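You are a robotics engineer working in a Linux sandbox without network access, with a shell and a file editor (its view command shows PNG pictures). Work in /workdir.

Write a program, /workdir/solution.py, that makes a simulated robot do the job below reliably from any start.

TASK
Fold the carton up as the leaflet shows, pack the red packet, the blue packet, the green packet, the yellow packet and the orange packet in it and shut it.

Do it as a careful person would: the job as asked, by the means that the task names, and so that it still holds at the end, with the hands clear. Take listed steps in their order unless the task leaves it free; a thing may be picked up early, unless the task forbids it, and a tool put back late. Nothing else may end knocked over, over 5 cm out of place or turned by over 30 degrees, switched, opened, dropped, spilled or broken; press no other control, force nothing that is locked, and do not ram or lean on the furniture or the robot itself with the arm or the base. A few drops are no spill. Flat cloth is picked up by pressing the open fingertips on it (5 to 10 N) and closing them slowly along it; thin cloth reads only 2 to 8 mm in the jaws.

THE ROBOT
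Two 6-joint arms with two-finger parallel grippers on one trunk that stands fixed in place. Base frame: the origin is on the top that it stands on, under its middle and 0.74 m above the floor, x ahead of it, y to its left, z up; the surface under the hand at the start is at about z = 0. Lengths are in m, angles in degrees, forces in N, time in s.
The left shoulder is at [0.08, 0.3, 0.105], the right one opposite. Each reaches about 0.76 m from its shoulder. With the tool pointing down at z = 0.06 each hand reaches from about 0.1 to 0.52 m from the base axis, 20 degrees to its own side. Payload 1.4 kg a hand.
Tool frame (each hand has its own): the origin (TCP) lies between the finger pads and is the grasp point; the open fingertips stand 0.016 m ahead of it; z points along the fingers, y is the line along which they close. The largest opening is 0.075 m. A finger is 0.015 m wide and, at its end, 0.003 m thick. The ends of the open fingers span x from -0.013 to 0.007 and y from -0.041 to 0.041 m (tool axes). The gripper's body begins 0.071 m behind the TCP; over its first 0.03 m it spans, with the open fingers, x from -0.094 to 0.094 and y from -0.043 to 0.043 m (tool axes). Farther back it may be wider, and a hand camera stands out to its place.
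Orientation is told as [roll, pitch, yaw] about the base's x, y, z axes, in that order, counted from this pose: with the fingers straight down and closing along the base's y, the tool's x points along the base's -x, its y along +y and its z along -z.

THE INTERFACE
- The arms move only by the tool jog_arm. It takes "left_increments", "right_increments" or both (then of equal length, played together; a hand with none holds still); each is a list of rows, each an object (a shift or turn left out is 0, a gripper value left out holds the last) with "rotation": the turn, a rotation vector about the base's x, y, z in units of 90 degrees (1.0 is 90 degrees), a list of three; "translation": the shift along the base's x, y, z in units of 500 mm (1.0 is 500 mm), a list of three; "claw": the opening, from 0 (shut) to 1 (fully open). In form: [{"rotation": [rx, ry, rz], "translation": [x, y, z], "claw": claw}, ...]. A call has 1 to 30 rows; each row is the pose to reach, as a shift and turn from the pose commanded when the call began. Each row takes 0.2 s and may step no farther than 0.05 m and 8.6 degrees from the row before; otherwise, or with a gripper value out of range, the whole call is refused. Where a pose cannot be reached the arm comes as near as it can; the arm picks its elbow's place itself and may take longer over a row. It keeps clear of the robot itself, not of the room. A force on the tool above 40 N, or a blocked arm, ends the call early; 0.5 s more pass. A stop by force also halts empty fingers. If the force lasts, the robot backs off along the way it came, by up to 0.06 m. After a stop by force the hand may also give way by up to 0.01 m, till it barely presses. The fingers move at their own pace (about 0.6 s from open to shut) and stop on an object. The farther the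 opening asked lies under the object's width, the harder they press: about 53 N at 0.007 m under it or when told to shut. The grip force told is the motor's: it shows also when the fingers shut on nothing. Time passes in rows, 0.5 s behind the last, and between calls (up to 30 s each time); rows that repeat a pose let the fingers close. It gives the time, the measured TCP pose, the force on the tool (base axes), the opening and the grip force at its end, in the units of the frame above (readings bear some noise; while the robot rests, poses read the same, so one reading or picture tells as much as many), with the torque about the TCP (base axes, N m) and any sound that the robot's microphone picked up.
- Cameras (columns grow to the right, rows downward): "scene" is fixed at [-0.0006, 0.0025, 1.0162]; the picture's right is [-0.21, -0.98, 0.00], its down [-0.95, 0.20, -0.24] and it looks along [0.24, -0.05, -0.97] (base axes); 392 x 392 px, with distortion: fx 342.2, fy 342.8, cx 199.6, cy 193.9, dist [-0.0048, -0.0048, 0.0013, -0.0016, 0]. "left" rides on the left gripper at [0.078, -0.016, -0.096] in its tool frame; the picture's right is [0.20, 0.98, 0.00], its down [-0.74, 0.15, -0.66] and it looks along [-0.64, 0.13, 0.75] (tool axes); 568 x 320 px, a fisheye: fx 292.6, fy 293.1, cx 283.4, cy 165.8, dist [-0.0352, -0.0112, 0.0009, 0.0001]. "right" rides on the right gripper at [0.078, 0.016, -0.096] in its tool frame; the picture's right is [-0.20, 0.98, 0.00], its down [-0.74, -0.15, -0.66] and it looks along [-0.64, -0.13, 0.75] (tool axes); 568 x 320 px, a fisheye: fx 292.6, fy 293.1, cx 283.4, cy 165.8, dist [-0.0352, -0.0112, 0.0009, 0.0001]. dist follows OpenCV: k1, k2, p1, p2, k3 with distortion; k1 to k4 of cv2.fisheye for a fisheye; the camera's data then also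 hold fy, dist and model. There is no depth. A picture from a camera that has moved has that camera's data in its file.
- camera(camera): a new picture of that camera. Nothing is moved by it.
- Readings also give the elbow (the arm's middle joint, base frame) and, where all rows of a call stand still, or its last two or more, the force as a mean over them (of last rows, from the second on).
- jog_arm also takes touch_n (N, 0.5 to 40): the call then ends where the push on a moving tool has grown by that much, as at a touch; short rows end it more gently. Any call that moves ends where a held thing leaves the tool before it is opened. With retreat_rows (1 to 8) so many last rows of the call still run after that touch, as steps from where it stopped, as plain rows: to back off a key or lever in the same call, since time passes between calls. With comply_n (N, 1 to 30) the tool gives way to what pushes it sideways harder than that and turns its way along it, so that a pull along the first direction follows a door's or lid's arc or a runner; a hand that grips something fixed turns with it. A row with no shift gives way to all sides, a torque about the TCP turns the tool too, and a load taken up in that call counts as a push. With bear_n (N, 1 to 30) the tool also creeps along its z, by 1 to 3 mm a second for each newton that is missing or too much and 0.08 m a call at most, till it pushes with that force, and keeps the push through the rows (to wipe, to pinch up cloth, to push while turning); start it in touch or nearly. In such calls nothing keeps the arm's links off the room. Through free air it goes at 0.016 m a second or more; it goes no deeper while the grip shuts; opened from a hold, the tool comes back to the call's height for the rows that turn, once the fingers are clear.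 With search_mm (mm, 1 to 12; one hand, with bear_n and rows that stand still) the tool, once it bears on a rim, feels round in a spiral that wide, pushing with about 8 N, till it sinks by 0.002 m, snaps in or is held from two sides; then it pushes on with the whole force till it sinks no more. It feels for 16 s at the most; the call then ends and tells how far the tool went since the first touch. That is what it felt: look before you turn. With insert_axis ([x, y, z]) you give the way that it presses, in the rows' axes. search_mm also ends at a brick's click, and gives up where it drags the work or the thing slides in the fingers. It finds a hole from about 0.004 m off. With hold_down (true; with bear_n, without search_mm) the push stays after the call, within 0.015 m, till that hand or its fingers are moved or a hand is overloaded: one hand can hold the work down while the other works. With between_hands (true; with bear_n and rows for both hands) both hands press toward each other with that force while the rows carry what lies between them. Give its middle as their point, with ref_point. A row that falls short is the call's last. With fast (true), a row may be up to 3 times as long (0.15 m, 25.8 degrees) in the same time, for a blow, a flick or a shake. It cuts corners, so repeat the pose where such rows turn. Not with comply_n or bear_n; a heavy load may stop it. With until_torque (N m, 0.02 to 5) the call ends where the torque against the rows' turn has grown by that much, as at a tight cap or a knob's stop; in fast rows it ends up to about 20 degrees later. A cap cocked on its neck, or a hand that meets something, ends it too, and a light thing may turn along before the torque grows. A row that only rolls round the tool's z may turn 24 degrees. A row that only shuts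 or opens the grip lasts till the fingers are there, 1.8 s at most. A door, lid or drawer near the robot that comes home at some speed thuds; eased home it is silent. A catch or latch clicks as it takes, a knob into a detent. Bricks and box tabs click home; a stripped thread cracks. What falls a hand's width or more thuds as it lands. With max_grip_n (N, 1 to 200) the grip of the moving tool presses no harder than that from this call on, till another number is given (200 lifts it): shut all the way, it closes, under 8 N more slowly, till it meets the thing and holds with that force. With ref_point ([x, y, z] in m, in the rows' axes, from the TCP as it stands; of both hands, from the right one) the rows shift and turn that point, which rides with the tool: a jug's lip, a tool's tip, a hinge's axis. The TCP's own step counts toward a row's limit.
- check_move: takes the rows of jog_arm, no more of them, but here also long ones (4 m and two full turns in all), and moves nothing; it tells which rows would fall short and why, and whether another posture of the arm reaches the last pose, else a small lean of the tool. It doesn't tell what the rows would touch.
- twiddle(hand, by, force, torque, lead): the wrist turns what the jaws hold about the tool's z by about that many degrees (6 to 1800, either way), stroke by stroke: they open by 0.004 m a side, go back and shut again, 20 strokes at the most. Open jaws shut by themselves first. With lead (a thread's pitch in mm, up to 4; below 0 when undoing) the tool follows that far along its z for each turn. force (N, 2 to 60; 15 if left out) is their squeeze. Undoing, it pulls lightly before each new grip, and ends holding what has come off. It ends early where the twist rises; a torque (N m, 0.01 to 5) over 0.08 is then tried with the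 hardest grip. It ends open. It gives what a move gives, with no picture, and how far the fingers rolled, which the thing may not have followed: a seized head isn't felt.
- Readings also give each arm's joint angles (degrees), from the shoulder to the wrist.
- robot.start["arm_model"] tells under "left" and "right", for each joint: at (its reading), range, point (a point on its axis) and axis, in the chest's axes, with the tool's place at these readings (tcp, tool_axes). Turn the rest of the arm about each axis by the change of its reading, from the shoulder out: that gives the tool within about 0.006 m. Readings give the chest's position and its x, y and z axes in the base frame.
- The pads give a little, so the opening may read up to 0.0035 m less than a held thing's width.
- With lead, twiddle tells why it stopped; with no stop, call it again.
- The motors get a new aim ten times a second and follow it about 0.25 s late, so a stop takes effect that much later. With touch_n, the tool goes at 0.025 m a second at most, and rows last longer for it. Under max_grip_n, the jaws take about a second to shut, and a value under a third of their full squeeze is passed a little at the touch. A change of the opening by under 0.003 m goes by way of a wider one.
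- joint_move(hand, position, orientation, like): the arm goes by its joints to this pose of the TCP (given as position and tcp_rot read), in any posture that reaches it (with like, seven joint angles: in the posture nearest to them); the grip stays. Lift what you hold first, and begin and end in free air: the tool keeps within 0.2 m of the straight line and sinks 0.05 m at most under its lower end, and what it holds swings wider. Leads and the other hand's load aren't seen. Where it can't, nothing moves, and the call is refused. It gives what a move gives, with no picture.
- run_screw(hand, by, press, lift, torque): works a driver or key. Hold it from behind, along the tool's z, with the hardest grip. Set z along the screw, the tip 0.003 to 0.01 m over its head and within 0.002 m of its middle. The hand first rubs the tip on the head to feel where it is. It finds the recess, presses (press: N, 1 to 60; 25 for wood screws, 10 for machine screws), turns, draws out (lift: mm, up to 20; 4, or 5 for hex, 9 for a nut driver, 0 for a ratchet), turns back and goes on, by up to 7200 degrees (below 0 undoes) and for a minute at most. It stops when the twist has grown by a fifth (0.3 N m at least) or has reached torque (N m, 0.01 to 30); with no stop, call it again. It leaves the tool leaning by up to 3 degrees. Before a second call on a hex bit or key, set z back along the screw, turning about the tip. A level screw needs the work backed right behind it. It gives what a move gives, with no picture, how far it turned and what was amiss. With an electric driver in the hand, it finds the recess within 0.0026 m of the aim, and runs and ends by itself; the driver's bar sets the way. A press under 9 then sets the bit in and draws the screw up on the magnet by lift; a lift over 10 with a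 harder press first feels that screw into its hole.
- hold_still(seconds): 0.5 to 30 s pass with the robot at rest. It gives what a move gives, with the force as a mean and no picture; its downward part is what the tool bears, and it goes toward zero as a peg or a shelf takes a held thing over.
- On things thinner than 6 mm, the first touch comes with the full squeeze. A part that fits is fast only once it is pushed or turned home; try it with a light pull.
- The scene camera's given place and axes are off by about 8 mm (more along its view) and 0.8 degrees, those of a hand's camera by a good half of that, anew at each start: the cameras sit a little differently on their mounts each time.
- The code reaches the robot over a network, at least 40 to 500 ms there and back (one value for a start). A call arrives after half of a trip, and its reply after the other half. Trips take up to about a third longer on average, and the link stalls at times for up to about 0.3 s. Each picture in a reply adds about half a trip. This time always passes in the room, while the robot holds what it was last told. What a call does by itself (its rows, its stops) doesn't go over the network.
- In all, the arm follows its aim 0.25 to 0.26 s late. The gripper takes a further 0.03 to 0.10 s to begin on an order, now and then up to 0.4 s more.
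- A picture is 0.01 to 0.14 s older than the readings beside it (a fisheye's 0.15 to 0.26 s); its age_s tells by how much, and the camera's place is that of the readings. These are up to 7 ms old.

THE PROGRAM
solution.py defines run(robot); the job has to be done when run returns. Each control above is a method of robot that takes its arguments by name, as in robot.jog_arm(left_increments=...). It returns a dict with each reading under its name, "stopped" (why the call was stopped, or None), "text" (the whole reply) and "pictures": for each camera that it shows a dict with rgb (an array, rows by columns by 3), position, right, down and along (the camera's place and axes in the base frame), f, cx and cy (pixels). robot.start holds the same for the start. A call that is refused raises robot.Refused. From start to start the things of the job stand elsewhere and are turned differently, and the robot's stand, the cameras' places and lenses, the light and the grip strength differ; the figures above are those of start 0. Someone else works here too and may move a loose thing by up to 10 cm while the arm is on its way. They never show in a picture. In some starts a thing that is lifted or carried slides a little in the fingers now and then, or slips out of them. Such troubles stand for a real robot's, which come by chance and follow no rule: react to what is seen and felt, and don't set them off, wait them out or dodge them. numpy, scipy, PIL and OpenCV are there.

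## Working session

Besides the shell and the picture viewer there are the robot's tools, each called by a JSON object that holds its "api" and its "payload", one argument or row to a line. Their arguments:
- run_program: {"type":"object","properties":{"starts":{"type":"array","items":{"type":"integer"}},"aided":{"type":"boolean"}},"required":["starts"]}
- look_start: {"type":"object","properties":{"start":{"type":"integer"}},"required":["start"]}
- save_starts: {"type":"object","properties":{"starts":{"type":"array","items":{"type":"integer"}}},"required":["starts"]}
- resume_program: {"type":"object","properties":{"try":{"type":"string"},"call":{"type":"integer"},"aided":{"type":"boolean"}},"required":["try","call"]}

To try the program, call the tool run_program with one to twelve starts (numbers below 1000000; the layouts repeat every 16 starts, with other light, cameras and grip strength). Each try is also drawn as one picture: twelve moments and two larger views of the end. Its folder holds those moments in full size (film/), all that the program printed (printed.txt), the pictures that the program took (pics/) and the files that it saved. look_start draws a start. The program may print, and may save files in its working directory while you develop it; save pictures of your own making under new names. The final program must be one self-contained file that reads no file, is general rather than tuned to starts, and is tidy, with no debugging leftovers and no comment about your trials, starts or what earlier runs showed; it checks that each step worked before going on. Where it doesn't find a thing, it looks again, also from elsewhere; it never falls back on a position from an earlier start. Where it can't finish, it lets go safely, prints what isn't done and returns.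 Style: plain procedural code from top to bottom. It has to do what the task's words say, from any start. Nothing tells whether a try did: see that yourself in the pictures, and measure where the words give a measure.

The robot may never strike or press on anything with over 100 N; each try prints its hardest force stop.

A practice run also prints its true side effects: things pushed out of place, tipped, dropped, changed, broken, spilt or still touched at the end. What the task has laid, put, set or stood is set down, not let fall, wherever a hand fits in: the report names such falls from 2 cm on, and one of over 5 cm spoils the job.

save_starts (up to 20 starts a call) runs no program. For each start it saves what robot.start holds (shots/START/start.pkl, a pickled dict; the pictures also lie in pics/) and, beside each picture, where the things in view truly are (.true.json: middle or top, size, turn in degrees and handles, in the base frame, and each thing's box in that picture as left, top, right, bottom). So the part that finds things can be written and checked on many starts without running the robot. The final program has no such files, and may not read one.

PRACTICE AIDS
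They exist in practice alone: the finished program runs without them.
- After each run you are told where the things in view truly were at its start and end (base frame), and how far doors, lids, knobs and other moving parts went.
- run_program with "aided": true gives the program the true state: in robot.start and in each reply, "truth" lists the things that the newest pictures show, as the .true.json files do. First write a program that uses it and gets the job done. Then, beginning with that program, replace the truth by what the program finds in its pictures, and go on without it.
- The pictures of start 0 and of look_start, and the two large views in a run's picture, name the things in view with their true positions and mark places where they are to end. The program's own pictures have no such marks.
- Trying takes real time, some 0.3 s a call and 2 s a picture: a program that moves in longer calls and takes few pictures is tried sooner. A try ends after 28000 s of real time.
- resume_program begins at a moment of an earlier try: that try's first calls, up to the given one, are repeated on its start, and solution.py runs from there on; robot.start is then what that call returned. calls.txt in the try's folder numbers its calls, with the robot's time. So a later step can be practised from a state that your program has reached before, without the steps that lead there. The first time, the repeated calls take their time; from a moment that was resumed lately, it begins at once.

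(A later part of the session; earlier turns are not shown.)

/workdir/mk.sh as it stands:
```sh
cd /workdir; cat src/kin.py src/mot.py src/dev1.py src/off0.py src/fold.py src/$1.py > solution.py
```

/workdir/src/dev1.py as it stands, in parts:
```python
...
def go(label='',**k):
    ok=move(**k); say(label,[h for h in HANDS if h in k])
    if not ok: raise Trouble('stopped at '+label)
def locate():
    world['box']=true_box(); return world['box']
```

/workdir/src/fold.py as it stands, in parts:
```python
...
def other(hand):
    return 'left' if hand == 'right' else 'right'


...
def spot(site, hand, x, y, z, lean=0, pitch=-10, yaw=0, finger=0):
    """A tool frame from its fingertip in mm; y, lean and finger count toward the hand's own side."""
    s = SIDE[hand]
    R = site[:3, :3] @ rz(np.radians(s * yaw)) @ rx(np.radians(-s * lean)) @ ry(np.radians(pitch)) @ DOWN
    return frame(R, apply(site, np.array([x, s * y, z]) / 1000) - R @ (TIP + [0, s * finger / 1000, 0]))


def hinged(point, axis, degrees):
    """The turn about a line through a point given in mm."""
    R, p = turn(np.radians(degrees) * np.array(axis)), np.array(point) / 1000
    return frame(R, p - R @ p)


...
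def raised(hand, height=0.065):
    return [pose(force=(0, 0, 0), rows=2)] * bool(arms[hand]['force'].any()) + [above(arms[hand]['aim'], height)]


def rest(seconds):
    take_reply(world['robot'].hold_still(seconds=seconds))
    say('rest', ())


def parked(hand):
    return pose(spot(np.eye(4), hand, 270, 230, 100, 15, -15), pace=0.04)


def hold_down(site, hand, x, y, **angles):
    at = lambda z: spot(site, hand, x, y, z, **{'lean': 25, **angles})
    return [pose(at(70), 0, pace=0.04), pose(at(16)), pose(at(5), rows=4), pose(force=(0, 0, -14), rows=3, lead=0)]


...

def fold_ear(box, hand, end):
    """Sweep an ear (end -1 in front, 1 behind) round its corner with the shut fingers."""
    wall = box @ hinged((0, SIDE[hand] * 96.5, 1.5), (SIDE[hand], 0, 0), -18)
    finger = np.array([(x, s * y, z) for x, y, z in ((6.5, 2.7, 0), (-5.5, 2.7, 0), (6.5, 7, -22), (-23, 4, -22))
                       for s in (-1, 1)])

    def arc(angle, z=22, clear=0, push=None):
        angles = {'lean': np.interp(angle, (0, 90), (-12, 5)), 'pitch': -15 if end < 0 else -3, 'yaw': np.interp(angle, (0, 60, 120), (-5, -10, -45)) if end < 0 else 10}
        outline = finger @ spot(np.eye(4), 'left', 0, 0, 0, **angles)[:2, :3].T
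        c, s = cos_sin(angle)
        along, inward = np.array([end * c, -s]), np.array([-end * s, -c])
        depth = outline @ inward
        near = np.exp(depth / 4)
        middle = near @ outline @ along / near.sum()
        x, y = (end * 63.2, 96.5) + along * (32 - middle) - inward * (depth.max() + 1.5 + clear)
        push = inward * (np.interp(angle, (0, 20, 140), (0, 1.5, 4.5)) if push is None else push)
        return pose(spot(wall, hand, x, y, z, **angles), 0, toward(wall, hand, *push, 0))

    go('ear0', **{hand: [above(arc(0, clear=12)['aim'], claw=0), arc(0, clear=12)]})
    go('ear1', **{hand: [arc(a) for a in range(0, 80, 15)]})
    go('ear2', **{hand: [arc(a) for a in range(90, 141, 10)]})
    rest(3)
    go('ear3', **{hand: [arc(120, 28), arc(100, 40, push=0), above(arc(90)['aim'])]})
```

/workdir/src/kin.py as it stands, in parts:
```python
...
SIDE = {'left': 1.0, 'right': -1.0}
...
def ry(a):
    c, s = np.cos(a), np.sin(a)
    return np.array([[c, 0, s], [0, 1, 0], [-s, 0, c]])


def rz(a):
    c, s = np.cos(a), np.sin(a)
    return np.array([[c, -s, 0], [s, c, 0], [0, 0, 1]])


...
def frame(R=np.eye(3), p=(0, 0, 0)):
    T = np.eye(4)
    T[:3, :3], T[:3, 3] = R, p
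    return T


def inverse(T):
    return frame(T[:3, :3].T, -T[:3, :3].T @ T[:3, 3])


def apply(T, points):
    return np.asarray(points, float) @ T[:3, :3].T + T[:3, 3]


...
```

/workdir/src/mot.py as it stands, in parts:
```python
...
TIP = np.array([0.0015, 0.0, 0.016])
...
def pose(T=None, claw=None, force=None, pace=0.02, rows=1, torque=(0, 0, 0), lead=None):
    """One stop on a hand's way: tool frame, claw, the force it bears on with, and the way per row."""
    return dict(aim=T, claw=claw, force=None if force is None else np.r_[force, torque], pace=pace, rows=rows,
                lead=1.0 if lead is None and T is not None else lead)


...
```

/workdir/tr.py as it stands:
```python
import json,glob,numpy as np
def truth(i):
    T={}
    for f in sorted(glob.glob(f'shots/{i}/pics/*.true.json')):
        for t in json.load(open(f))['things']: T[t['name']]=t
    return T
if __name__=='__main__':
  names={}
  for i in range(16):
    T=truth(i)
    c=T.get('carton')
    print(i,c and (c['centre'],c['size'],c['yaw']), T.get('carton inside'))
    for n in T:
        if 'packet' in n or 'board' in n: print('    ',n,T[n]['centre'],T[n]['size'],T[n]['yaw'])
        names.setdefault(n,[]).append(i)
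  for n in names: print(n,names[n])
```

```bash
cd /workdir && cat sim.py local.py src/e8.py src/cam.py mont.py; ls runs; cat runs/028_start0/notes.txt
```

```text
"""Local stand-in for the robot (development only)."""
import mujoco, numpy as np, cv2, pickle, copy
exec(open('/workdir/src/kin.py').read())
from tr import truth as layout
S=lambda *v:' '.join('%.6g'%x for x in np.ravel(v))
def quat(R): return S(Rotation.from_matrix(R).as_quat()[[3,0,1,2]])
HINGES=['LS','RS','LF','RF','LB','RB','F','T','I','B','L','P','LW','RW']
LONG=dict(zip(HINGES,['left side','right side','left front ear','right front ear','left back ear','right back ear','front wall','wall top','inner wall','back wall','lid','lid flap','left lid wing','right lid wing']))
LEN=dict(LS=126,RS=126,LF=41,RF=41,LB=41,RB=41,F=193,T=190,I=186,B=193,L=184,P=175,LW=112,RW=112)
def panels():
    P={'base':(None,(0,0),None,[(-66.5,-96.5),(66.5,-96.5),(66.5,96.5),(-66.5,96.5)])}
    R=lambda a,b,w,v=None:[(a,-w),(a,w),(b,v or w),(b,-(v or w))]
    for n,s in (('L',1),('R',-1)):
        m=lambda pts:[(x,s*y) for x,y in pts]
        P[n+'S']=('base',(0,s*96.5),(s,0,0),m([(-63.2,96.5),(63.2,96.5),(63.2,141.6),(-63.2,141.6)]))
        P[n+'F']=(n+'S',(-63.2,s*120),(0,1,0),m([(-63.2,99.9),(-121.7,99.9),(-121.7,129.6),(-101.3,139.7),(-63.2,139.7)]))
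        P[n+'B']=(n+'S',(63.2,s*120),(0,-1,0),m([(63.2,99.9),(116.3,99.9),(116.3,129.6),(96.7,139.7),(63.2,139.7)]))
    P['F']=('base',(-66.5,0),(0,1,0),R(-66.5,-111.5,96.5));P['T']=('F',(-111.5,0),(0,1,0),R(-111.5,-118.3,93.1));P['I']=('T',(-118.3,0),(0,1,0),R(-118.3,-161.4,93.1,90.5))
    P['B']=('base',(66.6,0),(0,-1,0),R(66.6,111.6,96.5));P['L']=('B',(111.6,0),(0,-1,0),R(111.6,234.6,91.9));P['P']=('L',(234.6,0),(0,-1,0),R(234.6,272.6,87.8,75.4))
    for n,s in (('L',1),('R',-1)): P[n+'W']=('L',(173,s*91.9),(s,0,0),[(x,s*y) for x,y in [(117,91.9),(120.4,101),(131.1,113),(146.9,123),(159.6,129.1),(214.7,129.1),(228.9,91.9)]])
    return P
PAN=panels()
def build(lay,box=None,mu=1.0,mut=.5,dt=.002):
    A=[]
    def mesh(pts):
        A.append('<mesh name="m%d" vertex="%s"/>'%(len(A),S(np.array(pts)/1000)));return 'type="mesh" mesh="m%d"'%(len(A)-1)
    def arm(h):
        s=SIDE[h];ct='contype="%d" conaffinity="%d"'%((2,13) if s>0 else (4,11));n=h[0]
        cnt=[0]
        def g(name,t,c='.25 .25 .28 1',e=''):
            cnt[0]+=1;return '<geom name="%s_%s%d" %s %s rgba="%s" %s/>'%(n,name,cnt[0],t,ct,c,e)
        cyl=lambda name,a,b,r,t='cylinder',c='.25 .25 .28 1':g(name,'type="%s" fromto="%s" size="%g"'%(t,S(np.r_[a,b]/1000),r/1000),c)
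        bx=lambda name,a,b,c='.25 .25 .28 1',e='':g(name,'type="box" pos="%s" size="%s"'%(S((np.array(a)+b)/2000),S(abs(np.array(b)-a)/2000)),c,e)
        fl=[.63,1.9,1.5,.195,.175,.15]
        J=lambda i,ax:'<joint name="%s%d" axis="%s" frictionloss="%g" armature="%g" solreffriction=".004 1" solimpfriction=".995 .999 .001"/>'%(n,i,ax,fl[i],.032 if i<3 else .004)
        I=lambda m,p:'<inertial pos="%s" mass="%g" diaginertia="%s"/>'%(S(p),m,S([m*.001]*3))
        fing=''
        for k in (1,-1):
            sec=[(16,-4,2.7,2.7),(-10,-24.6,7.4,4),(-33,-50,17,8),(-45,-72,22,18)]
            ring=lambda z,x,t,u:[(8,0,z),(8,k*t,z),(x,0,z),(x,k*u,z)]
            fing+='<body name="%sf%d" gravcomp="1">%s<joint name="%sg%d" type="slide" axis="0 %d 0" range="-.002 .0375" armature="2" damping="100"/>'%(n,k,I(.07,(-.02,k*.01,-.04)),n,k,k)
            for i in range(3): fing+=g('tip' if i==0 else 'fin',mesh(ring(*sec[i])+ring(*sec[i+1])),'.3 .35 .5 1' if s>0 else '.3 .5 .35 1','friction="%g" priority="1"'%mu)
            fing+=bx('root',(-94,0,-56),(8,k*22,-45))+bx('root',(-45,0,-72),(8,k*22,-56))+'</body>'
        return f'''<body pos=".06 {s*.3} 0">{g('base',mesh([(x*37,y*w,z) for x in (-1,1) for y in (-1,1) for w,z in ((100,0),(100,20),(37,68))]))}{cyl('base',(0,0,0),(0,0,68),37)}</body>
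        <body pos=".06 {s*.3} .105" gravcomp="1">{J(0,'0 0 1')}{I(.3,(0,0,0))}{cyl('sh',(20,-42,0),(20,42,0),33)}
        <body pos=".02 0 0" gravcomp="1">{J(1,'0 1 0')}{I(1.3,(0,0,.13))}{cyl('up',(0,0,20),(0,0,250),29,'capsule','.8 .8 .85 1')}{cyl('elb',(0,-42,264),(0,42,264),33)}
        <body pos="0 0 .264" gravcomp="1">{J(2,'0 1 0')}{I(.9,(.12,0,.055))}{cyl('fore',(40,0,60),(230,0,60),28,'capsule','.8 .8 .85 1')}{cyl('j4',(245,-35,60),(245,35,60),30)}
        <body pos=".245 0 .06" gravcomp="1">{J(3,'0 1 0')}{I(.46,(.06,0,.05))}{cyl('j5',(74,0,36),(74,0,93),29)}{bx('brk',(20,-20,20),(55,20,90))}
        <body pos=".074 0 0" gravcomp="1">{J(4,'0 0 1')}{I(.35,(0,0,0))}{cyl('j6',(-29,0,0),(40,0,0),29)}
        <body gravcomp="1">{J(5,'1 0 0')}{I(.4,(.06,0,0))}<body name="{h}" pos="{S(FLANGE@WRIST_TO_TCP)}" quat="{quat(FLANGE)}" gravcomp="1">{I(.2,(-.04,0,-.09))}
        {cyl('mot',(-44,0,-126),(-44,0,-85),29)}{bx('plate',(-94,-43,-85),(8,43,-71))}{bx('cube',(-94,-10,-107),(-73,10,-85))}
        {cyl('stalk',(-20,-s*4,-108),(80,-s*17,-106),4)}{g('cam','type="sphere" size=".013" pos=".087 %g -.107"'%(-s*.018))}{fing}</body></body></body></body></body></body></body>'''
    def panel(name,o):
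        par,piv,ax,pts=PAN[name];p=np.r_[piv,1.5]
        x='<joint name="%s" axis="%s" armature="2e-5" damping=".002" range="-100 161"/>'%(name,S(ax)) if par else '<freejoint name="box"/>'
        col={'S':'.85 .65 .35 1','F':'.9 .75 .4 1','B':'.8 .55 .3 1','W':'.9 .6 .45 1','I':'.75 .7 .35 1','P':'.9 .6 .45 1'}.get(name[-1],'.8 .62 .4 1')
        x+='<geom name="%s" %s density="200" contype="8" conaffinity="15" friction="%g" rgba="%s"/>'%(name,mesh([(a-p[0],b-p[1],z) for a,b in pts for z in (-1.5,1.5)]),mut,col)
        x+=''.join(panel(k,p) for k in PAN if PAN[k][0]==name)
        return '<body name="%s" pos="%s">%s</body>'%(name,S((p-o)/1000),x)
    T=layout(lay);W=''
    for k,t in T.items():
        if 'size' not in t or 'centre' not in t: continue
        a='pos="%s" euler="0 0 %g"'%(S(t['centre'][:2]+[np.mean(t['foot_top_z'])]),t['yaw']);sz='type="box" size="%s"'%S(np.array(t['size'])/2)
        if 'board' in k: W+='<geom name="%s" %s %s rgba=".6 .45 .25 1"/>'%(k,a,sz)
        if 'leaflet' in k: W+='<geom name="leaflet" %s %s rgba="1 1 1 1"/>'%(a,mesh([(x,y,z) for x in (-210,210) for y,z in ((-96,-132),(96,-132),(40,132))]))
        if 'packet' in k: W+='<body name="%s" %s><freejoint/><geom name="%s" %s mass=".03" rgba="%s 1"/></body>'%(k,a,k,sz,dict(r='1 0 0',b='0 0 1',g='0 .7 0',y='1 1 0',o='1 .5 0')[k[0]])
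    xml=f'''<mujoco><option timestep="{dt}" integrator="implicitfast" cone="elliptic" impratio="30"/>
    <default><geom solref=".004 1" solimp=".97 .995 .001" friction="{mut}" contype="1" conaffinity="15"/></default>
    <worldbody><geom name="table" type="plane" size="2 2 .1" friction=".75" rgba=".55 .5 .5 1"/><geom name="pole" type="cylinder" fromto="-.003 0 .08 -.15 0 .72" size=".015" contype="6" conaffinity="0"/><geom name="pole1" type="cylinder" fromto="0 0 .004 0 0 .04" size=".048" contype="6" conaffinity="0"/><geom name="pole2" type="cylinder" fromto="0 0 .04 0 0 .085" size=".033" contype="6" conaffinity="0"/>
    {arm('left')}{arm('right')}{panel('base',np.zeros(3))}{W}</worldbody><asset>{''.join(A)}</asset>
    <equality><joint joint1="lg1" joint2="lg-1" solref=".004 1"/><joint joint1="rg1" joint2="rg-1" solref=".004 1"/></equality>
    <actuator>{''.join(''.join('<position joint="%s%d" kp="%d" kv="%g"/>'%(n,i,80 if i<3 else 10,5 if i<3 else .8) for i in range(6))+'<position joint="%sg1" kp="30000" forcerange="-106 106"/>'%n for n in 'lr')}</actuator></mujoco>'''
    m=mujoco.MjModel.from_xml_string(xml);d=mujoco.MjData(m)
    if box is None: c=T['carton'];box=c['centre'][:2]+[c['yaw']+90]
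    a=np.radians(box[2])/2;d.joint('box').qpos=[box[0],box[1],.0015,np.cos(a),0,0,np.sin(a)]
    return m,d
def render(m,d,az=200,el=35,at=(.22,0,.04),dist=.7,fov=35,size=(420,320),C=None,dirs=None):
    W,H=size
    if C is None:
        a,e=np.radians([az,el]);u=np.array([np.cos(a)*np.cos(e),np.sin(a)*np.cos(e),np.sin(e)]);r=np.cross(-u,[0,0,1]);r/=np.linalg.norm(r)
        C=frame(np.array([r,np.cross(-u,r),-u]).T,np.array(at)+u*dist)
    if dirs is None:
        f=H/2/np.tan(np.radians(fov/2));X,Y=np.meshgrid((np.arange(W)-W/2)/f,(np.arange(H)-H/2)/f);dirs=np.stack([X,Y,X*0+1],-1)
    H,W=dirs.shape[:2];D=dirs.reshape(-1,3)@C[:3,:3].T;D/=np.linalg.norm(D,axis=1)[:,None]
    gid=np.zeros(len(D),np.int32);z=np.zeros(len(D));N=np.zeros(len(D)*3)
    mujoco.mj_multiRay(m,d,C[:3,3].copy(),D.ravel(),None,1,-1,gid,z,N,len(D),10)
    N=N.reshape(-1,3);sh=.45+.35*abs((N*D).sum(1))+.3*np.clip(N@[-.3,.4,.85],0,1)
    im=(m.geom_rgba[gid,:3]*sh[:,None]);im[gid<0]=1;im=im.reshape(H,W,3);G=gid.reshape(H,W)
    im[1:][G[1:]!=G[:-1]]*=.55;im[:,1:][G[:,1:]!=G[:,:-1]]*=.55
    return np.ascontiguousarray((np.clip(im,0,1)*255).astype(np.uint8)[...,::-1])
def set_arm(m,d,h,q,claw):
    for i in range(6): d.joint(h[0]+str(i)).qpos=q[i]
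    for k in (1,-1): d.joint('%sg%d'%(h[0],k)).qpos=claw*.0375
def geoms(m,pre): return [i for i in range(m.ngeom) if m.geom(i).name.startswith(pre)]
def gap(m,d,A,B,far=.08):
    A,B=np.array(A),np.array(B);best=(far,'','')
    L=np.linalg.norm(d.geom_xpos[A][:,None]-d.geom_xpos[B],axis=2)-m.geom_rbound[A][:,None]-np.where(m.geom_rbound[B]>0,m.geom_rbound[B],9)
    for k in np.argsort(L,axis=None):
        if L.flat[k]>best[0]: break
        a,b=A[k//len(B)],B[k%len(B)];x=mujoco.mj_geomDistance(m,d,a,b,far,None)
        if x<best[0] and x!=0: best=(x,m.geom(a).name,m.geom(b).name)
    return best
def hand_geoms(m,h): return geoms(m,tuple(h[0]+'_'+k for k in ('j4','j5','brk','j6','mot','plate','cube','stalk','cam','tip','fin','root')))
def body_geoms(m,h): return geoms(m,('pole',)+tuple(h[0]+'_'+k for k in ('base','sh','up')))
class Refused(Exception): pass
def law(a,rest,top,dt,par):
    """Rest angles (degrees) after this step."""
    k=par['keep'];return rest+(np.clip(rest,np.minimum(a-14,k*(a-14)),np.maximum(a+14,k*(a+14)))-rest)*dt/1.0
class Robot:
    Refused=Refused
    def __init__(s,lay=0,box=None,offset=None,fold={},seed=0,keep=.66,stiff=2.2,noise=0,**kw):
        s.m,s.d=m,d=build(lay,box,**kw);st=pickle.load(open(f'/workdir/shots/{lay}/start.pkl','rb'));s.rng=np.random.default_rng(seed)
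        s.off={h:np.zeros(6) if offset is None else np.radians(offset[h]) for h in HANDS}
        for h in HANDS: s.off[h]=s.off[h]+np.radians(s.rng.normal(0,noise,6)*[.5,.3,.3,1,1,1])
        s.qa={h:[m.joint(h[0]+str(i)).qposadr[0] for i in range(6)] for h in HANDS};s.act={'left':slice(0,6),'right':slice(7,13)}
        s.da={h:[m.joint(h[0]+str(i)).dofadr[0] for i in range(6)] for h in HANDS};s.fr={h:s.rng.uniform(.8,1.2,6) if noise else 1 for h in HANDS}
        s.cmd={h:tool_read(st,h) for h in HANDS};s.claw={h:1. for h in HANDS};s.aim={h:joints_for(h,s.cmd[h]) for h in HANDS};s.grip={h:53. for h in HANDS}
        for h in HANDS: set_arm(m,d,h,s.aim[h]+s.off[h],1);d.ctrl[s.act[h]]=s.aim[h]+s.off[h];d.ctrl[s.act[h].stop]=.0375
        s.ha=[m.joint(n).qposadr[0] for n in HINGES];s.hj=[m.joint(n).id for n in HINGES]
        m.jnt_stiffness[s.hj]=[LEN[n]*stiff/1000 for n in HINGES]
        s.rest=np.array([fold.get(n,0.) for n in HINGES],float);s.top=s.rest.copy();s.par=dict(keep=keep);d.qpos[s.ha]=np.radians(s.rest)
        s.hand_of=np.array([{'l_':0,'r_':1}.get(m.geom(i).name[:2],-1) for i in range(m.ngeom)]);s.peak=0;s.touched={};s.film=[];s.fail=[]
        s.k=mujoco.MjData(m);s.wait(.3);s.start=s.reply()
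    def wait(s,t,way=None):
        m,d=s.m,s.d;n=round(t/.02);f6=np.zeros(6)
        for i in range(n):
            for h in HANDS:
                if way and h in way: s.aim[h]=way[h][0]+(way[h][1]-way[h][0])*(i+1)/n
                a=s.act[h];d.ctrl[a]+=(s.aim[h]+s.off[h]+[0,.0024,.0026,0,0,0]-d.ctrl[a])*.15
                m.dof_frictionloss[s.da[h]]=s.fr[h]*np.radians([.45,.55+.11*abs(5.4+8.1*np.sin(s.aim[h][1])),1.07,1.12,1.,.85])*[80,80,80,10,10,10]
                d.ctrl[a.stop]+=np.clip(s.claw[h]*.0375-(s.claw[h]<.01)*.003-d.ctrl[a.stop],-.00125,.00125);m.actuator_forcerange[a.stop,0]=-2*s.grip[h]
            a=np.degrees(d.qpos[s.ha]);s.top=np.maximum(s.top,a);s.rest=law(a,s.rest,s.top,.02,s.par);m.qpos_spring[s.ha]=np.radians(s.rest)
            mujoco.mj_step(m,d,round(.02/m.opt.timestep))
            if i%2: continue
            G=d.contact.geom;H=s.hand_of[G];F=np.zeros((2,3))
            for c in np.flatnonzero(H.max(1)>=0):
                mujoco.mj_contactForce(m,d,c,f6);f=f6[:3]@d.contact.frame[c].reshape(3,3)
                for j in (0,1):
                    if H[c,j]>=0: F[H[c,j]]+=f*(2*j-1)
                if f6[0]>.3:
                    j=int(H[c,1]>=0);k=m.geom(G[c,j]).name.rstrip('0123456789')+':'+m.geom(G[c,1-j]).name;s.touched[k]=max(s.touched.get(k,0),round(f6[0]))
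            s.peak=max(s.peak,np.linalg.norm(F,axis=1).max())
    def angles(s): return dict(zip(HINGES,np.degrees(s.d.qpos[s.ha])))
    def box(s): b=s.d.body('base');R=b.xmat.reshape(3,3);return frame(R,b.xpos-R[:,2]*.0015)
    def reply(s,text=''):
        d=s.d;r=dict(stopped=None,text=text,clock=d.time-.3)
        for h in HANDS:
            T,P,A=chain(h,d.qpos[s.qa[h]]-s.off[h]);J=np.hstack([np.cross(A,T[:3,3]-P),A]);w=-np.linalg.lstsq(J,d.actuator_force[s.act[h]],rcond=1e-3)[0]
            r.update({h+'_position':T[:3,3].tolist(),h+'_tcp_rot':Rotation.from_matrix(T[:3,:3]@DOWN).as_euler('xyz',degrees=True).tolist(),h+'_ft_force':w[:3].round(1).tolist(),h+'_torque':w[3:].round(2).tolist(),h+'_gripper_width':max(0,2*d.joint(h[0]+'g1').qpos[0])})
        B=s.box();r['truth']=[dict(name='carton',centre=(B[:3,3]+B[:3,2]*.0015).round(3).tolist(),yaw=round(np.degrees(np.arctan2(B[1,0],B[0,0]))-90),tilt=round(np.degrees(np.arccos(min(1,B[2,2])))))]
        r['truth']+=[dict(name='carton '+LONG[n],now=round(a,1)) for n,a in s.angles().items()]
        return r
    def clear(s,Q):
        for h in HANDS: set_arm(s.m,s.k,h,Q[h],s.claw[h])
        mujoco.mj_kinematics(s.m,s.k)
        if not hasattr(s,'hg'): s.hg={h:hand_geoms(s.m,h) for h in HANDS};s.bg={h:body_geoms(s.m,h) for h in HANDS};s.ag={h:geoms(s.m,h[0]+'_') for h in HANDS}
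        G=[gap(s.m,s.k,s.ag['left'],s.ag['right'],.03)]+[gap(s.m,s.k,s.hg[h],s.bg[h],.06) for h in HANDS]
        return min((g[0]+.005*('pole' in g[2]),)+g[1:] for g in G)
    def jog_arm(s,max_grip_n=None,**kw):
        rows={h:kw[h+'_increments'] for h in HANDS if h+'_increments' in kw};S0=dict(s.cmd);s.peak=0;worst=(1,);s.wait(.1)
        for h in rows:
            if max_grip_n: s.grip[h]=min(53,max_grip_n)
        for step in zip(*rows.values()):
            way={}
            for h,row in zip(rows,step):
                s.cmd[h]=frame(turn(np.array(row['rotation'])*np.pi/2)@S0[h][:3,:3],S0[h][:3,3]+np.array(row['translation'])*.5);s.claw[h]=row['claw']
                way[h]=(s.aim[h],joints_for(h,s.cmd[h]))
            s.wait(.2,way);worst=min(worst,s.clear(s.aim))
        s.wait(.5)
        return s.reply('\n'.join(['PEAK %.0f N'%s.peak]*int(s.peak>33)+['NEAR %.0f %s %s'%(worst[0]*1000,*worst[1:])]*int(worst[0]<.02)) or 'clock')
    def joint_move(s,hand,position,orientation):
        s.cmd[hand]=frame(Rotation.from_euler('xyz',orientation,degrees=True).as_matrix()@DOWN,position);s.wait(.5,{hand:(s.aim[hand],joints_for(hand,s.cmd[hand]))});s.wait(.5);return s.reply('clock')
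    def hold_still(s,seconds): s.wait(seconds);return s.reply('clock')
    def shot(s,label,views=((200,35),),**kw):
        for az,el in views:
            im=render(s.m,s.d,az,el,at=s.box()[:3,3]+(.01,0,.05),**kw);cv2.putText(im,label,(4,14),0,.5,(0,255,255),1);s.film.append(im)
"""python3 local.py experiment.py 'dict(robot options)' 'regex of labels to draw' 'views'"""
import sys,re,os,time,sim
from mont import mont
def load(*files):
    G={'__name__':'prog'};os.chdir('/workdir')
    for f in files: exec(compile(open(f'src/{f}.py').read().replace("open('notes.txt','w')","__import__('sys').stdout").replace("pickle.dump(LOG,open('log.pkl','wb'))","0"),f,'exec'),G)
    return G
if __name__=='__main__':
    G=load('kin','mot','dev1','off0','fold',sys.argv[1]);t=time.time()
    R=sim.Robot(offset=G['OFF'],**eval(sys.argv[2]));say=G['say'];pat=sys.argv[3] if len(sys.argv)>3 else '^$';views=eval(sys.argv[4]) if len(sys.argv)>4 else ((200,35),)
    def say2(label='',*a):
        say(label,*a)
        if R.touched: print('     ',*['%s %d'%x for x in R.touched.items()]);R.touched={}
        if re.search(pat,label): R.shot(label,views)
    G.update(say=say2,snap=lambda *c:0)
    try: G['run'](R)
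    finally:
        print('%.0f s in %.0f s'%(R.d.time,time.time()-t))
        if R.film: mont(R.film,'v/m.png',min(len(R.film),4 if len(R.film)>6 else 3))
def main():
    still()
    if hasattr(world['robot'].r,'check_move'):
      go(left=raised('left')+[parked('left')],right=raised('right')+[parked('right')])
      S=forward('left',arms['left']['sent'])
      for yaw,z in ((0,10),(0,70),(-90,30)):
        out=[]
        for x in ((50,80,110,130,150,170) if yaw==0 else (60,80,100,120)):
          Ts=[spot(np.eye(4),'left',x,(130 if yaw==0 else 140)-6*i,z,20 if yaw==0 else 15,-10 if yaw==0 else 0,0)@frame(rz(-np.radians(yaw))) for i in range(30)]
          t=world['robot'].r.check_move(left_increments=[{'translation':((T-S)[:3,3]/.5).tolist(),'rotation':(turn_vector(T[:3,:3]@S[:3,:3].T)/(np.pi/2)).tolist(),'claw':0} for T in Ts])['text']
          LOG.append((Ts,t))
    for hand in HANDS:
        note(prise(locate(),hand,0,141.6)); go(**{hand:raised(hand)})
    box=locate()
    for hand in HANDS:
        fold_over(box,hand,0,96.5,45,143,hold_down(box,other(hand),-15,45)); 
        if hand=='left': go(right=raised('right'))
    fold_ear(box,'right',-1);fold_ear(box,'right',1)
    go(left=raised('left'))
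    go(right=hold_down(box,'right',-15,45),left=pose(spot(box,'left',-50,90,70,20)))
    fold_ear(box,'left',-1);fold_ear(box,'left',1)
    go(right=raised('right'))


# ---------------------------------------------------------------- cameras
def camera_frame(picture):
    R = np.array([picture['right'], picture['down'], picture['along']], float).T
    u, _, vt = np.linalg.svd(R)
    return frame(u @ vt, picture['position'])


def project(picture, points):
    """Pixels of points that are given in the camera's own frame."""
    x, y, z = np.moveaxis(np.asarray(points, float), -1, 0)
    k = picture['dist']
    if picture['model'] == 'fisheye':
        r = np.hypot(x, y) + 1e-12
        t = np.minimum(np.arctan2(r, z), 1.5)
        t2 = t * t
        s = t * (1 + t2 * (k[0] + t2 * (k[1] + t2 * (k[2] + t2 * k[3])))) / r
        u, v = x * s, y * s
    else:
        x, y = x / np.maximum(z, 1e-3), y / np.maximum(z, 1e-3)
        r2 = np.minimum(x * x + y * y, 2.0)
        s = 1 + r2 * (k[0] + r2 * (k[1] + r2 * k[4]))
        u = x * s + 2 * k[2] * x * y + k[3] * (r2 + 2 * x * x)
        v = y * s + 2 * k[3] * x * y + k[2] * (r2 + 2 * y * y)
    return np.stack([picture['cx'] + picture['f'] * u, picture['cy'] + picture['fy'] * v], -1)


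def rays(picture, pixels):
    """Unit rays, in the camera's own frame, through pixels of a hand camera."""
    pixels = np.asarray(pixels, float)
    u = (pixels[..., 0] - picture['cx']) / picture['f']
    v = (pixels[..., 1] - picture['cy']) / picture['fy']
    r, k = np.hypot(u, v) + 1e-12, picture['dist']
    t = r
    for _ in range(6):
        t2 = t * t
        t = r / (1 + t2 * (k[0] + t2 * (k[1] + t2 * (k[2] + t2 * k[3]))))
    return np.stack([u / r * np.sin(t), v / r * np.sin(t), np.cos(t)], -1)


def sample(image, pixels):
    pixels = np.asarray(pixels, np.float32)
    flat = pixels.reshape(-1, 2)
    width = 1024
    flat = np.vstack([flat, np.zeros((-len(flat) % width or width, 2), np.float32)]).reshape(-1, width, 2)
    out = cv2.remap(image, flat, None, cv2.INTER_LINEAR, borderMode=cv2.BORDER_CONSTANT)
    return out.reshape((-1,) + image.shape[2:])[:pixels.size // 2].reshape(pixels.shape[:-1] + image.shape[2:])
import sys,cv2,numpy as np,glob
def mont(files,out,cols=2,scale=1.0,flip=False):
    ims=[]
    for f in files:
        im=cv2.imread(f) if isinstance(f,str) else f
        if flip and im.shape[1]==568: im=im[::-1,::-1].copy()
        im=cv2.resize(im,None,fx=scale,fy=scale,interpolation=cv2.INTER_CUBIC if scale>1 else cv2.INTER_AREA)
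        if isinstance(f,str): cv2.putText(im,f.split('/')[-1][:-4],(4,14),0,0.5,(0,255,255),1)
        ims.append(im)
    H=max(i.shape[0] for i in ims);W=max(i.shape[1] for i in ims)
    ims=[np.pad(i,((0,H-i.shape[0]),(0,W-i.shape[1]),(0,0))) for i in ims]
    while len(ims)%cols: ims.append(ims[0]*0)
    cv2.imwrite(out,np.vstack([np.hstack(ims[i:i+cols]) for i in range(0,len(ims),cols)]))
if __name__=='__main__':
    mont(sys.argv[4:],'v/m.png',int(sys.argv[1]),float(sys.argv[2]),int(sys.argv[3]))
002_start0
003_start0
004_start7
005_start0
005_start12
005_start3
006_start0
007_start0
008_start0
009_start0
010_start0
011_start0
012_start0
013_start0
014_start0
015_start0
016_start0
017_start0
018_start0
019_start0
020_start0
020_start1
021_start0
022_start0
023_start0
024_start0
025_start0
026_start0
027_start0
028_start0
3  box=221,-42,2,-8,0 LB=-2 LF=-2 LS=74 RB=-7 RF=-7 RS=84 | l -16,48,5 e-1,3,0 f2,-1,10 w0 | r 1,-87,65 e1,0,0 f0,0,-3 w75
4 ear0 | r -101,-126,14 e-2,0,1 f0,1,2 w0
5 ear1 RF=22 RS=95 | r -86,-91,24 e3,-13,-5 f-4,-1,4 w0
6 ear2 box=227,-39,2,-5,0 | r -81,-99,21 e-29,-24,-9 f-11,-4,5 w0
7 rest
8 ear3 box=228,-39,2,-5,0 RF=10 RS=85 | r -91,-73,66 e2,2,1 f0,-2,-2 w0
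9 ear0 | r 82,-136,14 e-1,0,1 f0,1,2 w0
10 ear1 RB=-5 RS=101 | r 66,-93,28 e-4,-10,-1 f5,-2,1 w0
11 ear2 box=225,-39,2,-6,0 RF=9 RS=85 | r 29,-100,19 e-13,-20,-11 f2,0,1 w0
12 rest
13 ear3 box=227,-38,2,-5,0 | r 66,-79,64 e2,0,-1 f-3,-1,-1 w0
14  | l -16,37,70 e2,-4,5 f0,1,-2 w0
15  | l 0,82,48 e0,-1,0 f0,2,1 w75 | r -18,-49,5 e-3,-4,0 f0,0,14 w0
16 on LB=-11 LF=-11 LS=140 | l -2,35,37 e-2,0,1 f-2,9,9 w75
17 rest LB=-18 LF=-18 LS=143
18 off LB=-6 LF=-6 LS=84 | l 0,50,76 e0,0,1 f-1,-1,-1 w75
19 ear0 | l -101,127,14 e-2,1,0 f1,1,3 w0
20 ear1 LF=25 LS=95 | l -91,86,27 e-2,8,-2 f-3,1,4 w0
21 ear2 box=231,-40,2,-7,0 | l -86,94,25 e-36,21,-6 f-12,3,6 w0
22 rest box=232,-40,2,-8,0 LF=26 LS=94
23 ear3 box=233,-41,2,-8,0 LF=12 LS=84 | l -91,73,64 e2,-1,-1 f2,0,-2 w0
24 ear0 | l 84,136,11 e0,1,-2 f0,0,1 w0
25 ear1 LB=-3 LS=99 | l 67,94,27 e-3,13,-2 f7,3,1 w0
26 ear2 box=228,-39,2,-6,0 LS=95 RS=84 | l 41,98,20 e-6,21,-10 f3,0,0 w0
27 rest LS=90
28 ear3 box=231,-41,2,-8,0 I=1 LS=84 | l 62,79,62 e-3,1,-3 f-3,1,-1 w0
29  | r -13,-42,67 e4,2,2 f1,0,-3 w0
30  LF=11 | l -1,274,102 e-2,0,2 f2,-2,2 w0 | r 63,-184,99 e-2,-2,-1 f-3,1,-3 w0
```

View /workdir/start0/pics/000_scene.png

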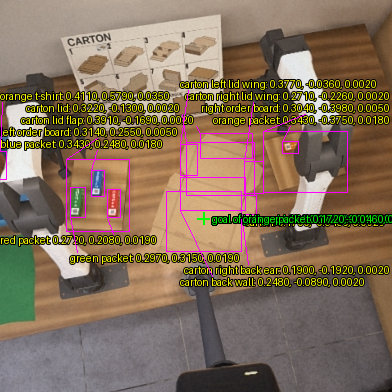

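```bash
cd /workdir && ls runs/028_start0 runs/028_start0/film; python3 -c "
import cv2,glob
for f in sorted(glob.glob('runs/028_start0/film/*'))+glob.glob('runs/028_start0/*.png'): print(f,cv2.imread(f).shape)"
```

```text
runs/028_start0:
calls.txt
film
film.png
log.pkl
notes.txt
printed.txt
solution.py

runs/028_start0/film:
00_85s.png
01_93s.png
02_100s.png
03_116s.png
04_123s.png
05_132s.png
06_140s.png
07_149s.png
08_158s.png
09_177s.png
10_187s.png
11_187s.png
runs/028_start0/film/00_85s.png (400, 640, 3)
runs/028_start0/film/01_93s.png (400, 640, 3)
runs/028_start0/film/02_100s.png (400, 640, 3)
runs/028_start0/film/03_116s.png (400, 640, 3)
runs/028_start0/film/04_123s.png (400, 640, 3)
runs/028_start0/film/05_132s.png (400, 640, 3)
runs/028_start0/film/06_140s.png (400, 640, 3)
runs/028_start0/film/07_149s.png (400, 640, 3)
runs/028_start0/film/08_158s.png (400, 640, 3)
runs/028_start0/film/09_177s.png (400, 640, 3)
runs/028_start0/film/10_187s.png (400, 640, 3)
runs/028_start0/film/11_187s.png (400, 640, 3)
runs/028_start0/film.png (1000, 1280, 3)
```

```bash
cd /workdir && python3 mont.py 2 1 0 runs/028_start0/film/01_93s.png runs/028_start0/film/07_149s.png runs/028_start0/film/08_158s.png runs/028_start0/film/11_187s.png
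```

```text
(no output)
```

View /workdir/v/m.png

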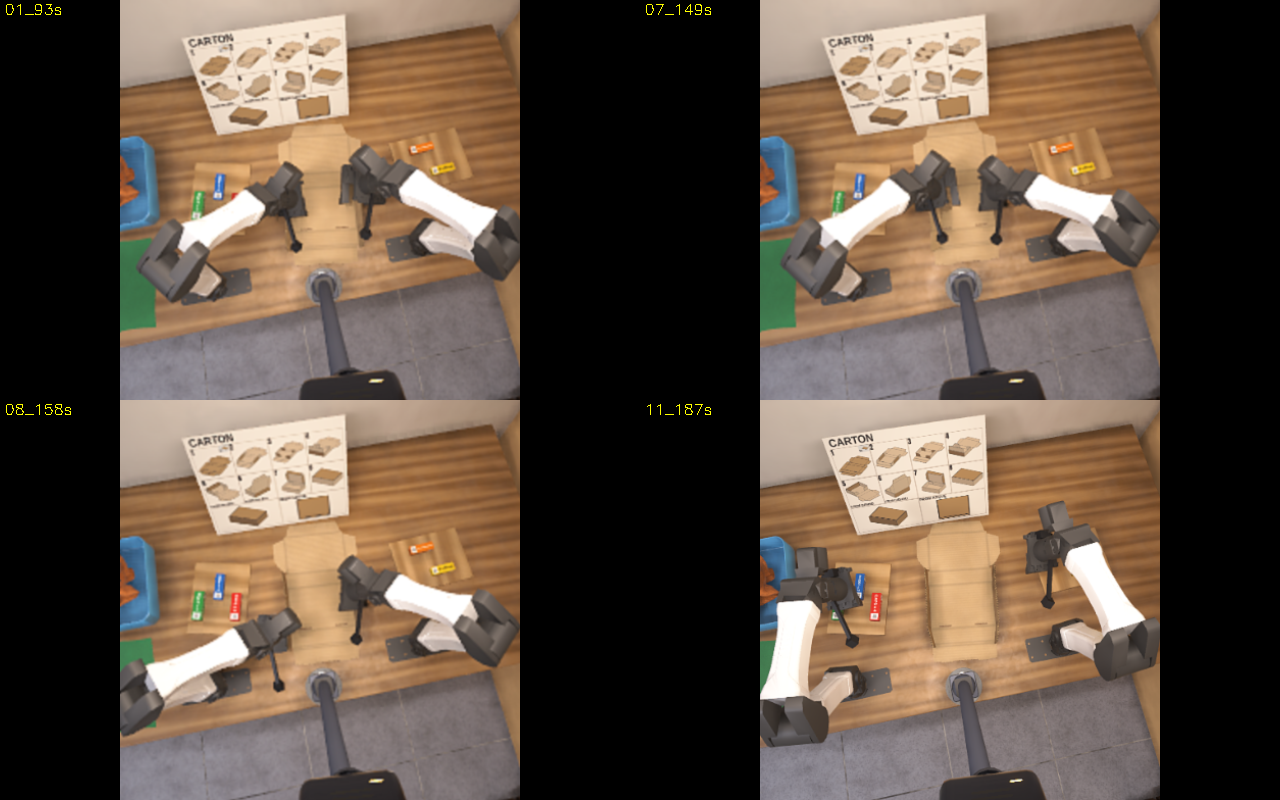

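```bash
cd /workdir && cat > src/e10.py <<'E'
def main():
    box=locate()
    go(left=raised('left')+[parked('left')],right=raised('right')+[parked('right')])
    go(left=hold_down(box,'left',-15,45))
    fold_ear(locate(),'right',-1);fold_ear(locate(),'right',1)
E
for m in .5 .8; do python3 local.py e10 "dict(box=(.221,-.042,-8),fold=dict(LS=74,RS=84,RF=-7,RB=-7),mut=$m)"; done
```

```text
3  box=221,-42,1,-8,0 LS=74 RB=-7 RF=-7 RS=84 | l 11,276,100 e0,0,0 f8,5,7 w75 | r 75,-179,100 e0,0,0 f9,-3,7 w75
4  | l -16,46,5 e-1,1,0 f0,0,15 w0
      l_tip:base 11
5 ear0 | r -99,-126,13 e0,0,0 f6,-3,7 w0
      l_tip:base 14
6 ear1 RF=55 RS=86 | r -90,-79,28 e-1,-2,-1 f-7,7,5 w0
      l_tip:base 15 r_tip:RF 3
7 ear2 RF=125 RS=89 | r -65,-80,27 e-22,-7,-4 f-18,-2,-1 w0
      l_tip:base 15 r_tip:RF 7 r_tip:RS 3
8 rest box=222,-42,1,-8,0 RF=126 RS=88
      l_tip:base 14 r_tip:RF 6 r_tip:RS 3
   ! 9 jog_arm NEAR 16 r_cam25 r_sh13
9 ear3 RF=73 RS=84 | r -83,-76,64 e0,0,-1 f5,-6,-7 w0
      l_tip:base 14 r_tip:RF 5 r_tip:RS 3
10 ear0 | r 97,-128,13 e0,0,0 f-1,1,7 w0
      l_tip:base 14
11 ear1 RB=68 RS=82 | r 82,-77,28 e1,-1,-2 f15,2,1 w0
      l_tip:base 15 r_tip:RB 3
12 ear2 box=214,-44,1,-12,0 RB=98 RS=81 | r 71,-74,29 e9,-6,-1 f15,4,5 w0
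      l_tip:base 16 r_tip:RB 6
13 rest box=213,-44,1,-12,0 RB=104
      l_tip:base 15 r_tip:RB 5
14 ear3 box=211,-44,1,-13,0 RB=59 RS=84 | r 90,-60,64 e0,0,-1 f-9,-6,-4 w0
      l_tip:base 15 r_tip:RB 5
31 s in 5 s
3  box=221,-42,1,-8,0 LS=74 RB=-7 RF=-7 RS=84 | l 11,276,100 e0,0,0 f8,5,7 w75 | r 75,-179,100 e0,0,0 f9,-3,7 w75
4  | l -16,46,5 e-1,1,0 f0,0,15 w0
      l_tip:base 11
5 ear0 | r -99,-126,13 e0,0,0 f6,-3,7 w0
      l_tip:base 14
6 ear1 RF=55 RS=86 | r -90,-79,28 e-1,-2,-2 f-7,7,5 w0
      l_tip:base 15 r_tip:RF 3
7 ear2 RF=125 RS=89 | r -65,-80,27 e-22,-7,-4 f-18,-2,-1 w0
      l_tip:base 15 r_tip:RF 7 r_tip:RS 2
8 rest box=222,-42,1,-8,0 RF=126 RS=88
      l_tip:base 14 r_tip:RF 6 r_tip:RS 4
   ! 9 jog_arm NEAR 16 r_cam25 r_sh13
9 ear3 RF=73 RS=84 | r -83,-76,64 e0,0,-1 f5,-6,-7 w0
      l_tip:base 14 r_tip:RF 4 r_tip:RS 3
10 ear0 | r 97,-128,13 e0,0,0 f-1,1,7 w0
      l_tip:base 14
11 ear1 RB=68 RS=82 | r 81,-76,28 e1,-1,-2 f15,2,1 w0
      l_tip:base 15 r_tip:RB 3
12 ear2 box=216,-44,1,-11,0 RB=106 RS=80 | r 69,-75,29 e11,-5,-1 f16,3,5 w0
      l_tip:base 17 r_tip:RB 6
13 rest RB=113
      l_tip:base 15 r_tip:RB 6
14 ear3 box=214,-44,1,-12,0 RB=64 RS=84 | r 86,-62,64 e0,0,-1 f-9,-6,-4 w0
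      l_tip:base 15 r_tip:RB 5
31 s in 6 s
```

```bash
cd /workdir && python3 - <<'E'
s=open('src/fold.py').read()
s=s[:s.index('def fold_ear')]+'''def fold_ear(box, hand, end):
    """Take an ear (end -1 in front, 1 behind) loosely between the fingers and twist it round its corner."""
    s = SIDE[hand]

    def at(angle, z=24):
        T = spot(box, hand, end * 91, 99, z, 3, 0, 0)
        T = frame(T[:3, :3] @ rz(np.pi * (end < 0)) @ ry(np.radians(EP)), T[:3, 3])
        T[:3, 3] += apply(box, np.array([end * 91, s * 99, z]) / 1000) - apply(T, TIP)
        return box @ hinged((end * 63.2, s * 99, 24), (0, s * 0.05, 1), -end * s * angle) @ inverse(box) @ T

    go('ear0', **{hand: [pose(at(0, 65), 0.5), pose(at(0))]})
    go('ear1', **{hand: [pose(claw=0.06, rows=3)] + [pose(at(a)) for a in range(15, 76, 15)]})
    go('ear2', **{hand: [pose(at(a)) for a in range(95, 156, 15)]})
    rest(3)
    go('ear3', **{hand: [pose(at(a)) for a in (135, 115, 95)] + [pose(claw=0.25, rows=2), pose(at(95, 65))]})
EP=0
'''
open('src/fold.py','w').write(s)
E
cat > src/e10.py <<'E'
def main():
    box=locate()
    go(left=raised('left')+[parked('left')],right=raised('right')+[parked('right')])
    for hand in ('right','left'):
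        go(**{other(hand):hold_down(locate(),other(hand),0,45,lean=30)})
        fold_ear(locate(),hand,1);fold_ear(locate(),hand,-1)
        go(**{hand:parked(hand),other(hand):raised(other(hand))})
E
for y in -.04 .04; do python3 local.py e10 "dict(box=(.18,$y,0),fold=dict(LS=84,RS=84,RF=-7,RB=-7),mut=.8)" 'ear[02]' '((180,50),)' | grep -v '^      [lr]_tip:base [0-9]*$'; done
```

```text
3  box=180,-40,1,0,0 LS=84 RB=-7 RF=-7 RS=84 | l 90,270,100 e0,0,0 f9,4,7 w75 | r 90,-190,100 e0,0,0 f9,-4,7 w75
4  | l 0,46,5 e0,1,0 f0,0,15 w0
5 ear0 | r 91,-99,24 e0,0,0 f1,-2,7 w37
6 ear1 RB=70 RS=87 | r 73,-72,25 e2,0,0 f10,8,2 w5
      l_tip:base 15 r_tip:RB 3
7 ear2 RB=150 RS=85 | r 40,-85,25 e2,2,1 f5,10,1 w5
      l_tip:base 14 r_tip:RB 5
8 rest RB=151 RS=84
      l_tip:base 14 r_tip:RB 4
9 ear3 RB=90 | r 59,-74,66 e0,0,0 f-1,1,-7 w19
      l_tip:base 14 r_tip:RB 5
10 ear0 | r -91,-99,24 e0,0,0 f4,-2,7 w37
11 ear1 RF=71 RS=87 | r -72,-73,25 e-2,-1,0 f-5,-11,-2 w5
      l_tip:base 15 r_tip:RF 2
12 ear2 RF=150 RS=85 | r -41,-85,25 e-3,2,1 f4,10,2 w5
      l_tip:base 15 r_tip:RF 4
13 rest RS=84
      l_tip:base 14 r_tip:RF 4
14 ear3 RF=90 | r -59,-74,66 e0,0,0 f-3,2,-7 w19
      l_tip:base 15 r_tip:RF 4
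15  | l 0,45,65 e0,0,0 f3,1,-7 w0 | r 90,-190,100 e0,0,0 f-9,2,-5 w19
16  | r -1,-46,5 e-1,-1,0 f-1,0,16 w0
17 ear0 | l 91,99,24 e0,0,0 f-1,-2,7 w37
18 ear1 LB=70 LS=87 | l 73,72,25 e2,0,0 f10,-12,2 w5
      r_tip:base 14 l_tip:LB 3
19 ear2 LB=150 LS=84 | l 39,85,25 e1,-3,0 f6,-11,2 w5
      l_tip:LB 5 r_tip:base 14
20 rest LS=85
      l_tip:LB 4 r_tip:base 14
21 ear3 LB=89 LS=84 | l 59,74,67 e0,0,0 f0,0,-7 w19
      l_tip:LB 4 r_tip:base 14
   ! 22 jog_arm NEAR -0 l_root4 pole2
22 ear0 | l -91,99,24 e0,0,0 f2,1,8 w37
      r_tip:base 14 l_fin:pole2 4
   ! 23 jog_arm PEAK 49 N
   ! 23 jog_arm NEAR -1 l_root4 pole
23 ear1 box=160,21,7,1,4 B=4 F=-15 I=4 LF=16 LW=-1 LS=92 RS=44 T=7 | l -89,90,38 e-39,78,12 f-26,49,1 w8
      l_fin:pole2 5 r_tip:base 24 l_tip:LF 96 l_root:pole2 83 l_plate:pole 48 r_fin:RS 18 r_root:RS 3 r_tip:RS 12
   ! 24 jog_arm PEAK 67 N
24 ear2 box=167,13,1,-3,0 B=0 F=0 I=0 LF=137 LW=0 RS=46 T=0 | l -34,68,34 e-8,35,10 f7,-6,11 w7
      l_root:pole2 96 l_tip:LF 123 r_tip:RS 20 r_fin:RS 2
25 rest box=167,12,1,-3,0
      l_tip:LF 25 r_tip:RS 8 r_fin:RS 2
26 ear3 box=167,12,2,-3,0 LF=81 LS=84 | l -43,20,67 e3,1,0 f-2,-1,-7 w19
      l_tip:LF 24 r_tip:RS 7 r_fin:RS 2 r_tip:base 7
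27  box=165,7,2,-2,0 RS=59 | l 98,226,100 e0,0,0 f-9,-3,-5 w19 | r 16,-90,65 e-2,2,0 f1,1,-7 w0
      r_tip:base 8 r_tip:RS 4 r_fin:RS 2
94 s in 18 s
3  box=184,32,2,2,0 LW=-1 LS=84 RB=-7 RF=-7 RS=84 | l 93,195,100 e0,0,0 f9,4,7 w75 | r 77,-265,100 e0,0,0 f9,-4,7 w75
4  box=187,25,2,4,0 | l -1,52,5 e0,0,0 f0,-1,14 w0
5 ear0 box=187,24,2,4,0 | r 91,-98,24 e0,0,0 f2,-2,7 w38
6 ear1 box=187,21,2,4,0 LS=82 RB=70 RS=88 | r 73,-71,25 e2,-3,0 f11,10,2 w5
      l_tip:base 10 r_tip:RB 2 l_root:LS 1
7 ear2 box=187,20,2,5,0 LS=80 RB=148 RS=86 | r 40,-84,25 e3,-1,1 f7,9,2 w5
      l_tip:base 12 r_tip:RB 6 l_root:LS 1 l_fin:LS 1
8 rest box=186,19,2,5,0 LS=78 RS=87
      l_root:LS 6 l_tip:base 9 r_tip:RB 5 l_fin:LS 6
9 ear3 box=186,17,2,5,0 LS=77 P=1 RB=88 RS=84 | r 59,-67,67 e0,0,0 f-1,0,-7 w19
      l_fin:LS 6 l_tip:base 11 r_tip:RB 5
10 ear0 box=185,16,2,5,0 LW=-2 LS=76 L=-1 P=0 | r -90,-98,24 e0,0,0 f2,-1,8 w37
      l_fin:LS 8 l_tip:base 8
   ! 11 jog_arm NEAR 10 r_root4 pole2
11 ear1 box=185,15,2,5,0 B=1 LS=75 P=1 RF=71 RS=88 | r -73,-73,25 e-3,-3,-1 f-5,-11,-3 w5
      l_fin:LS 5 l_tip:base 9 r_tip:RF 2
12 ear2 box=184,14,2,5,0 LS=74 RF=150 RS=85 | r -42,-85,26 e-6,-1,1 f4,10,3 w5
      l_fin:LS 5 l_tip:base 11 r_tip:RF 4
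13 rest box=183,14,2,5,0 L=-2 RS=86
      l_fin:LS 2 l_tip:base 9 r_tip:RF 4
14 ear3 LS=73 RF=89 RS=84 | r -55,-71,66 e0,0,0 f-3,1,-7 w19
      l_fin:LS 2 l_tip:base 14 r_tip:RF 3
15  box=183,11,3,5,1 B=0 LS=84 L=-1 | l 4,65,65 e-1,-1,0 f3,0,-7 w0 | r 66,-248,100 e0,0,0 f-9,3,-5 w19
      l_fin:LS 11 l_tip:base 14
16  box=185,6,1,6,0 B=2 L=-2 | r -3,-41,5 e0,-1,0 f0,0,15 w0
17 ear0 LW=-3 L=-3 | l 91,99,24 e0,0,0 f-2,-2,7 w37
18 ear1 box=184,6,1,5,0 LB=70 LS=86 | l 73,73,26 e3,0,1 f9,-10,2 w5
      r_tip:base 16 l_tip:LB 3
19 ear2 LB=148 LS=85 | l 40,84,25 e2,-4,1 f6,-10,3 w5
      l_tip:LB 5 r_tip:base 23
20 rest box=183,5,2,5,0 B=4 F=1 LB=150 LW=-2 LS=84 L=-4 RF=90
      l_tip:LB 4 r_tip:base 20
21 ear3 box=182,4,1,4,0 B=0 F=0 LB=89 LW=0 L=0 P=0 RF=89 | l 60,78,66 e0,0,0 f1,0,-7 w19
      l_tip:LB 5 r_tip:base 21
22 ear0 | l -91,99,24 e0,0,0 f3,1,8 w38
   ! 23 jog_arm NEAR 12 l_root9 pole
23 ear1 LF=71 LS=88 | l -73,74,25 e-3,1,-1 f-4,12,-3 w5
      r_tip:base 15 l_tip:LF 2
24 ear2 LF=150 LS=84 | l -43,87,26 e-5,0,1 f2,-11,3 w5
      l_tip:LF 4 r_tip:base 15
25 rest
      l_tip:LF 4 r_tip:base 15
26 ear3 LF=90 | l -59,74,66 e0,0,0 f-3,-1,-7 w19
      l_tip:LF 4 r_tip:base 15
27  | l 104,219,100 e0,0,0 f-9,-2,-5 w19 | r 2,-38,65 e0,0,0 f3,-2,-7 w0
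94 s in 21 s
```

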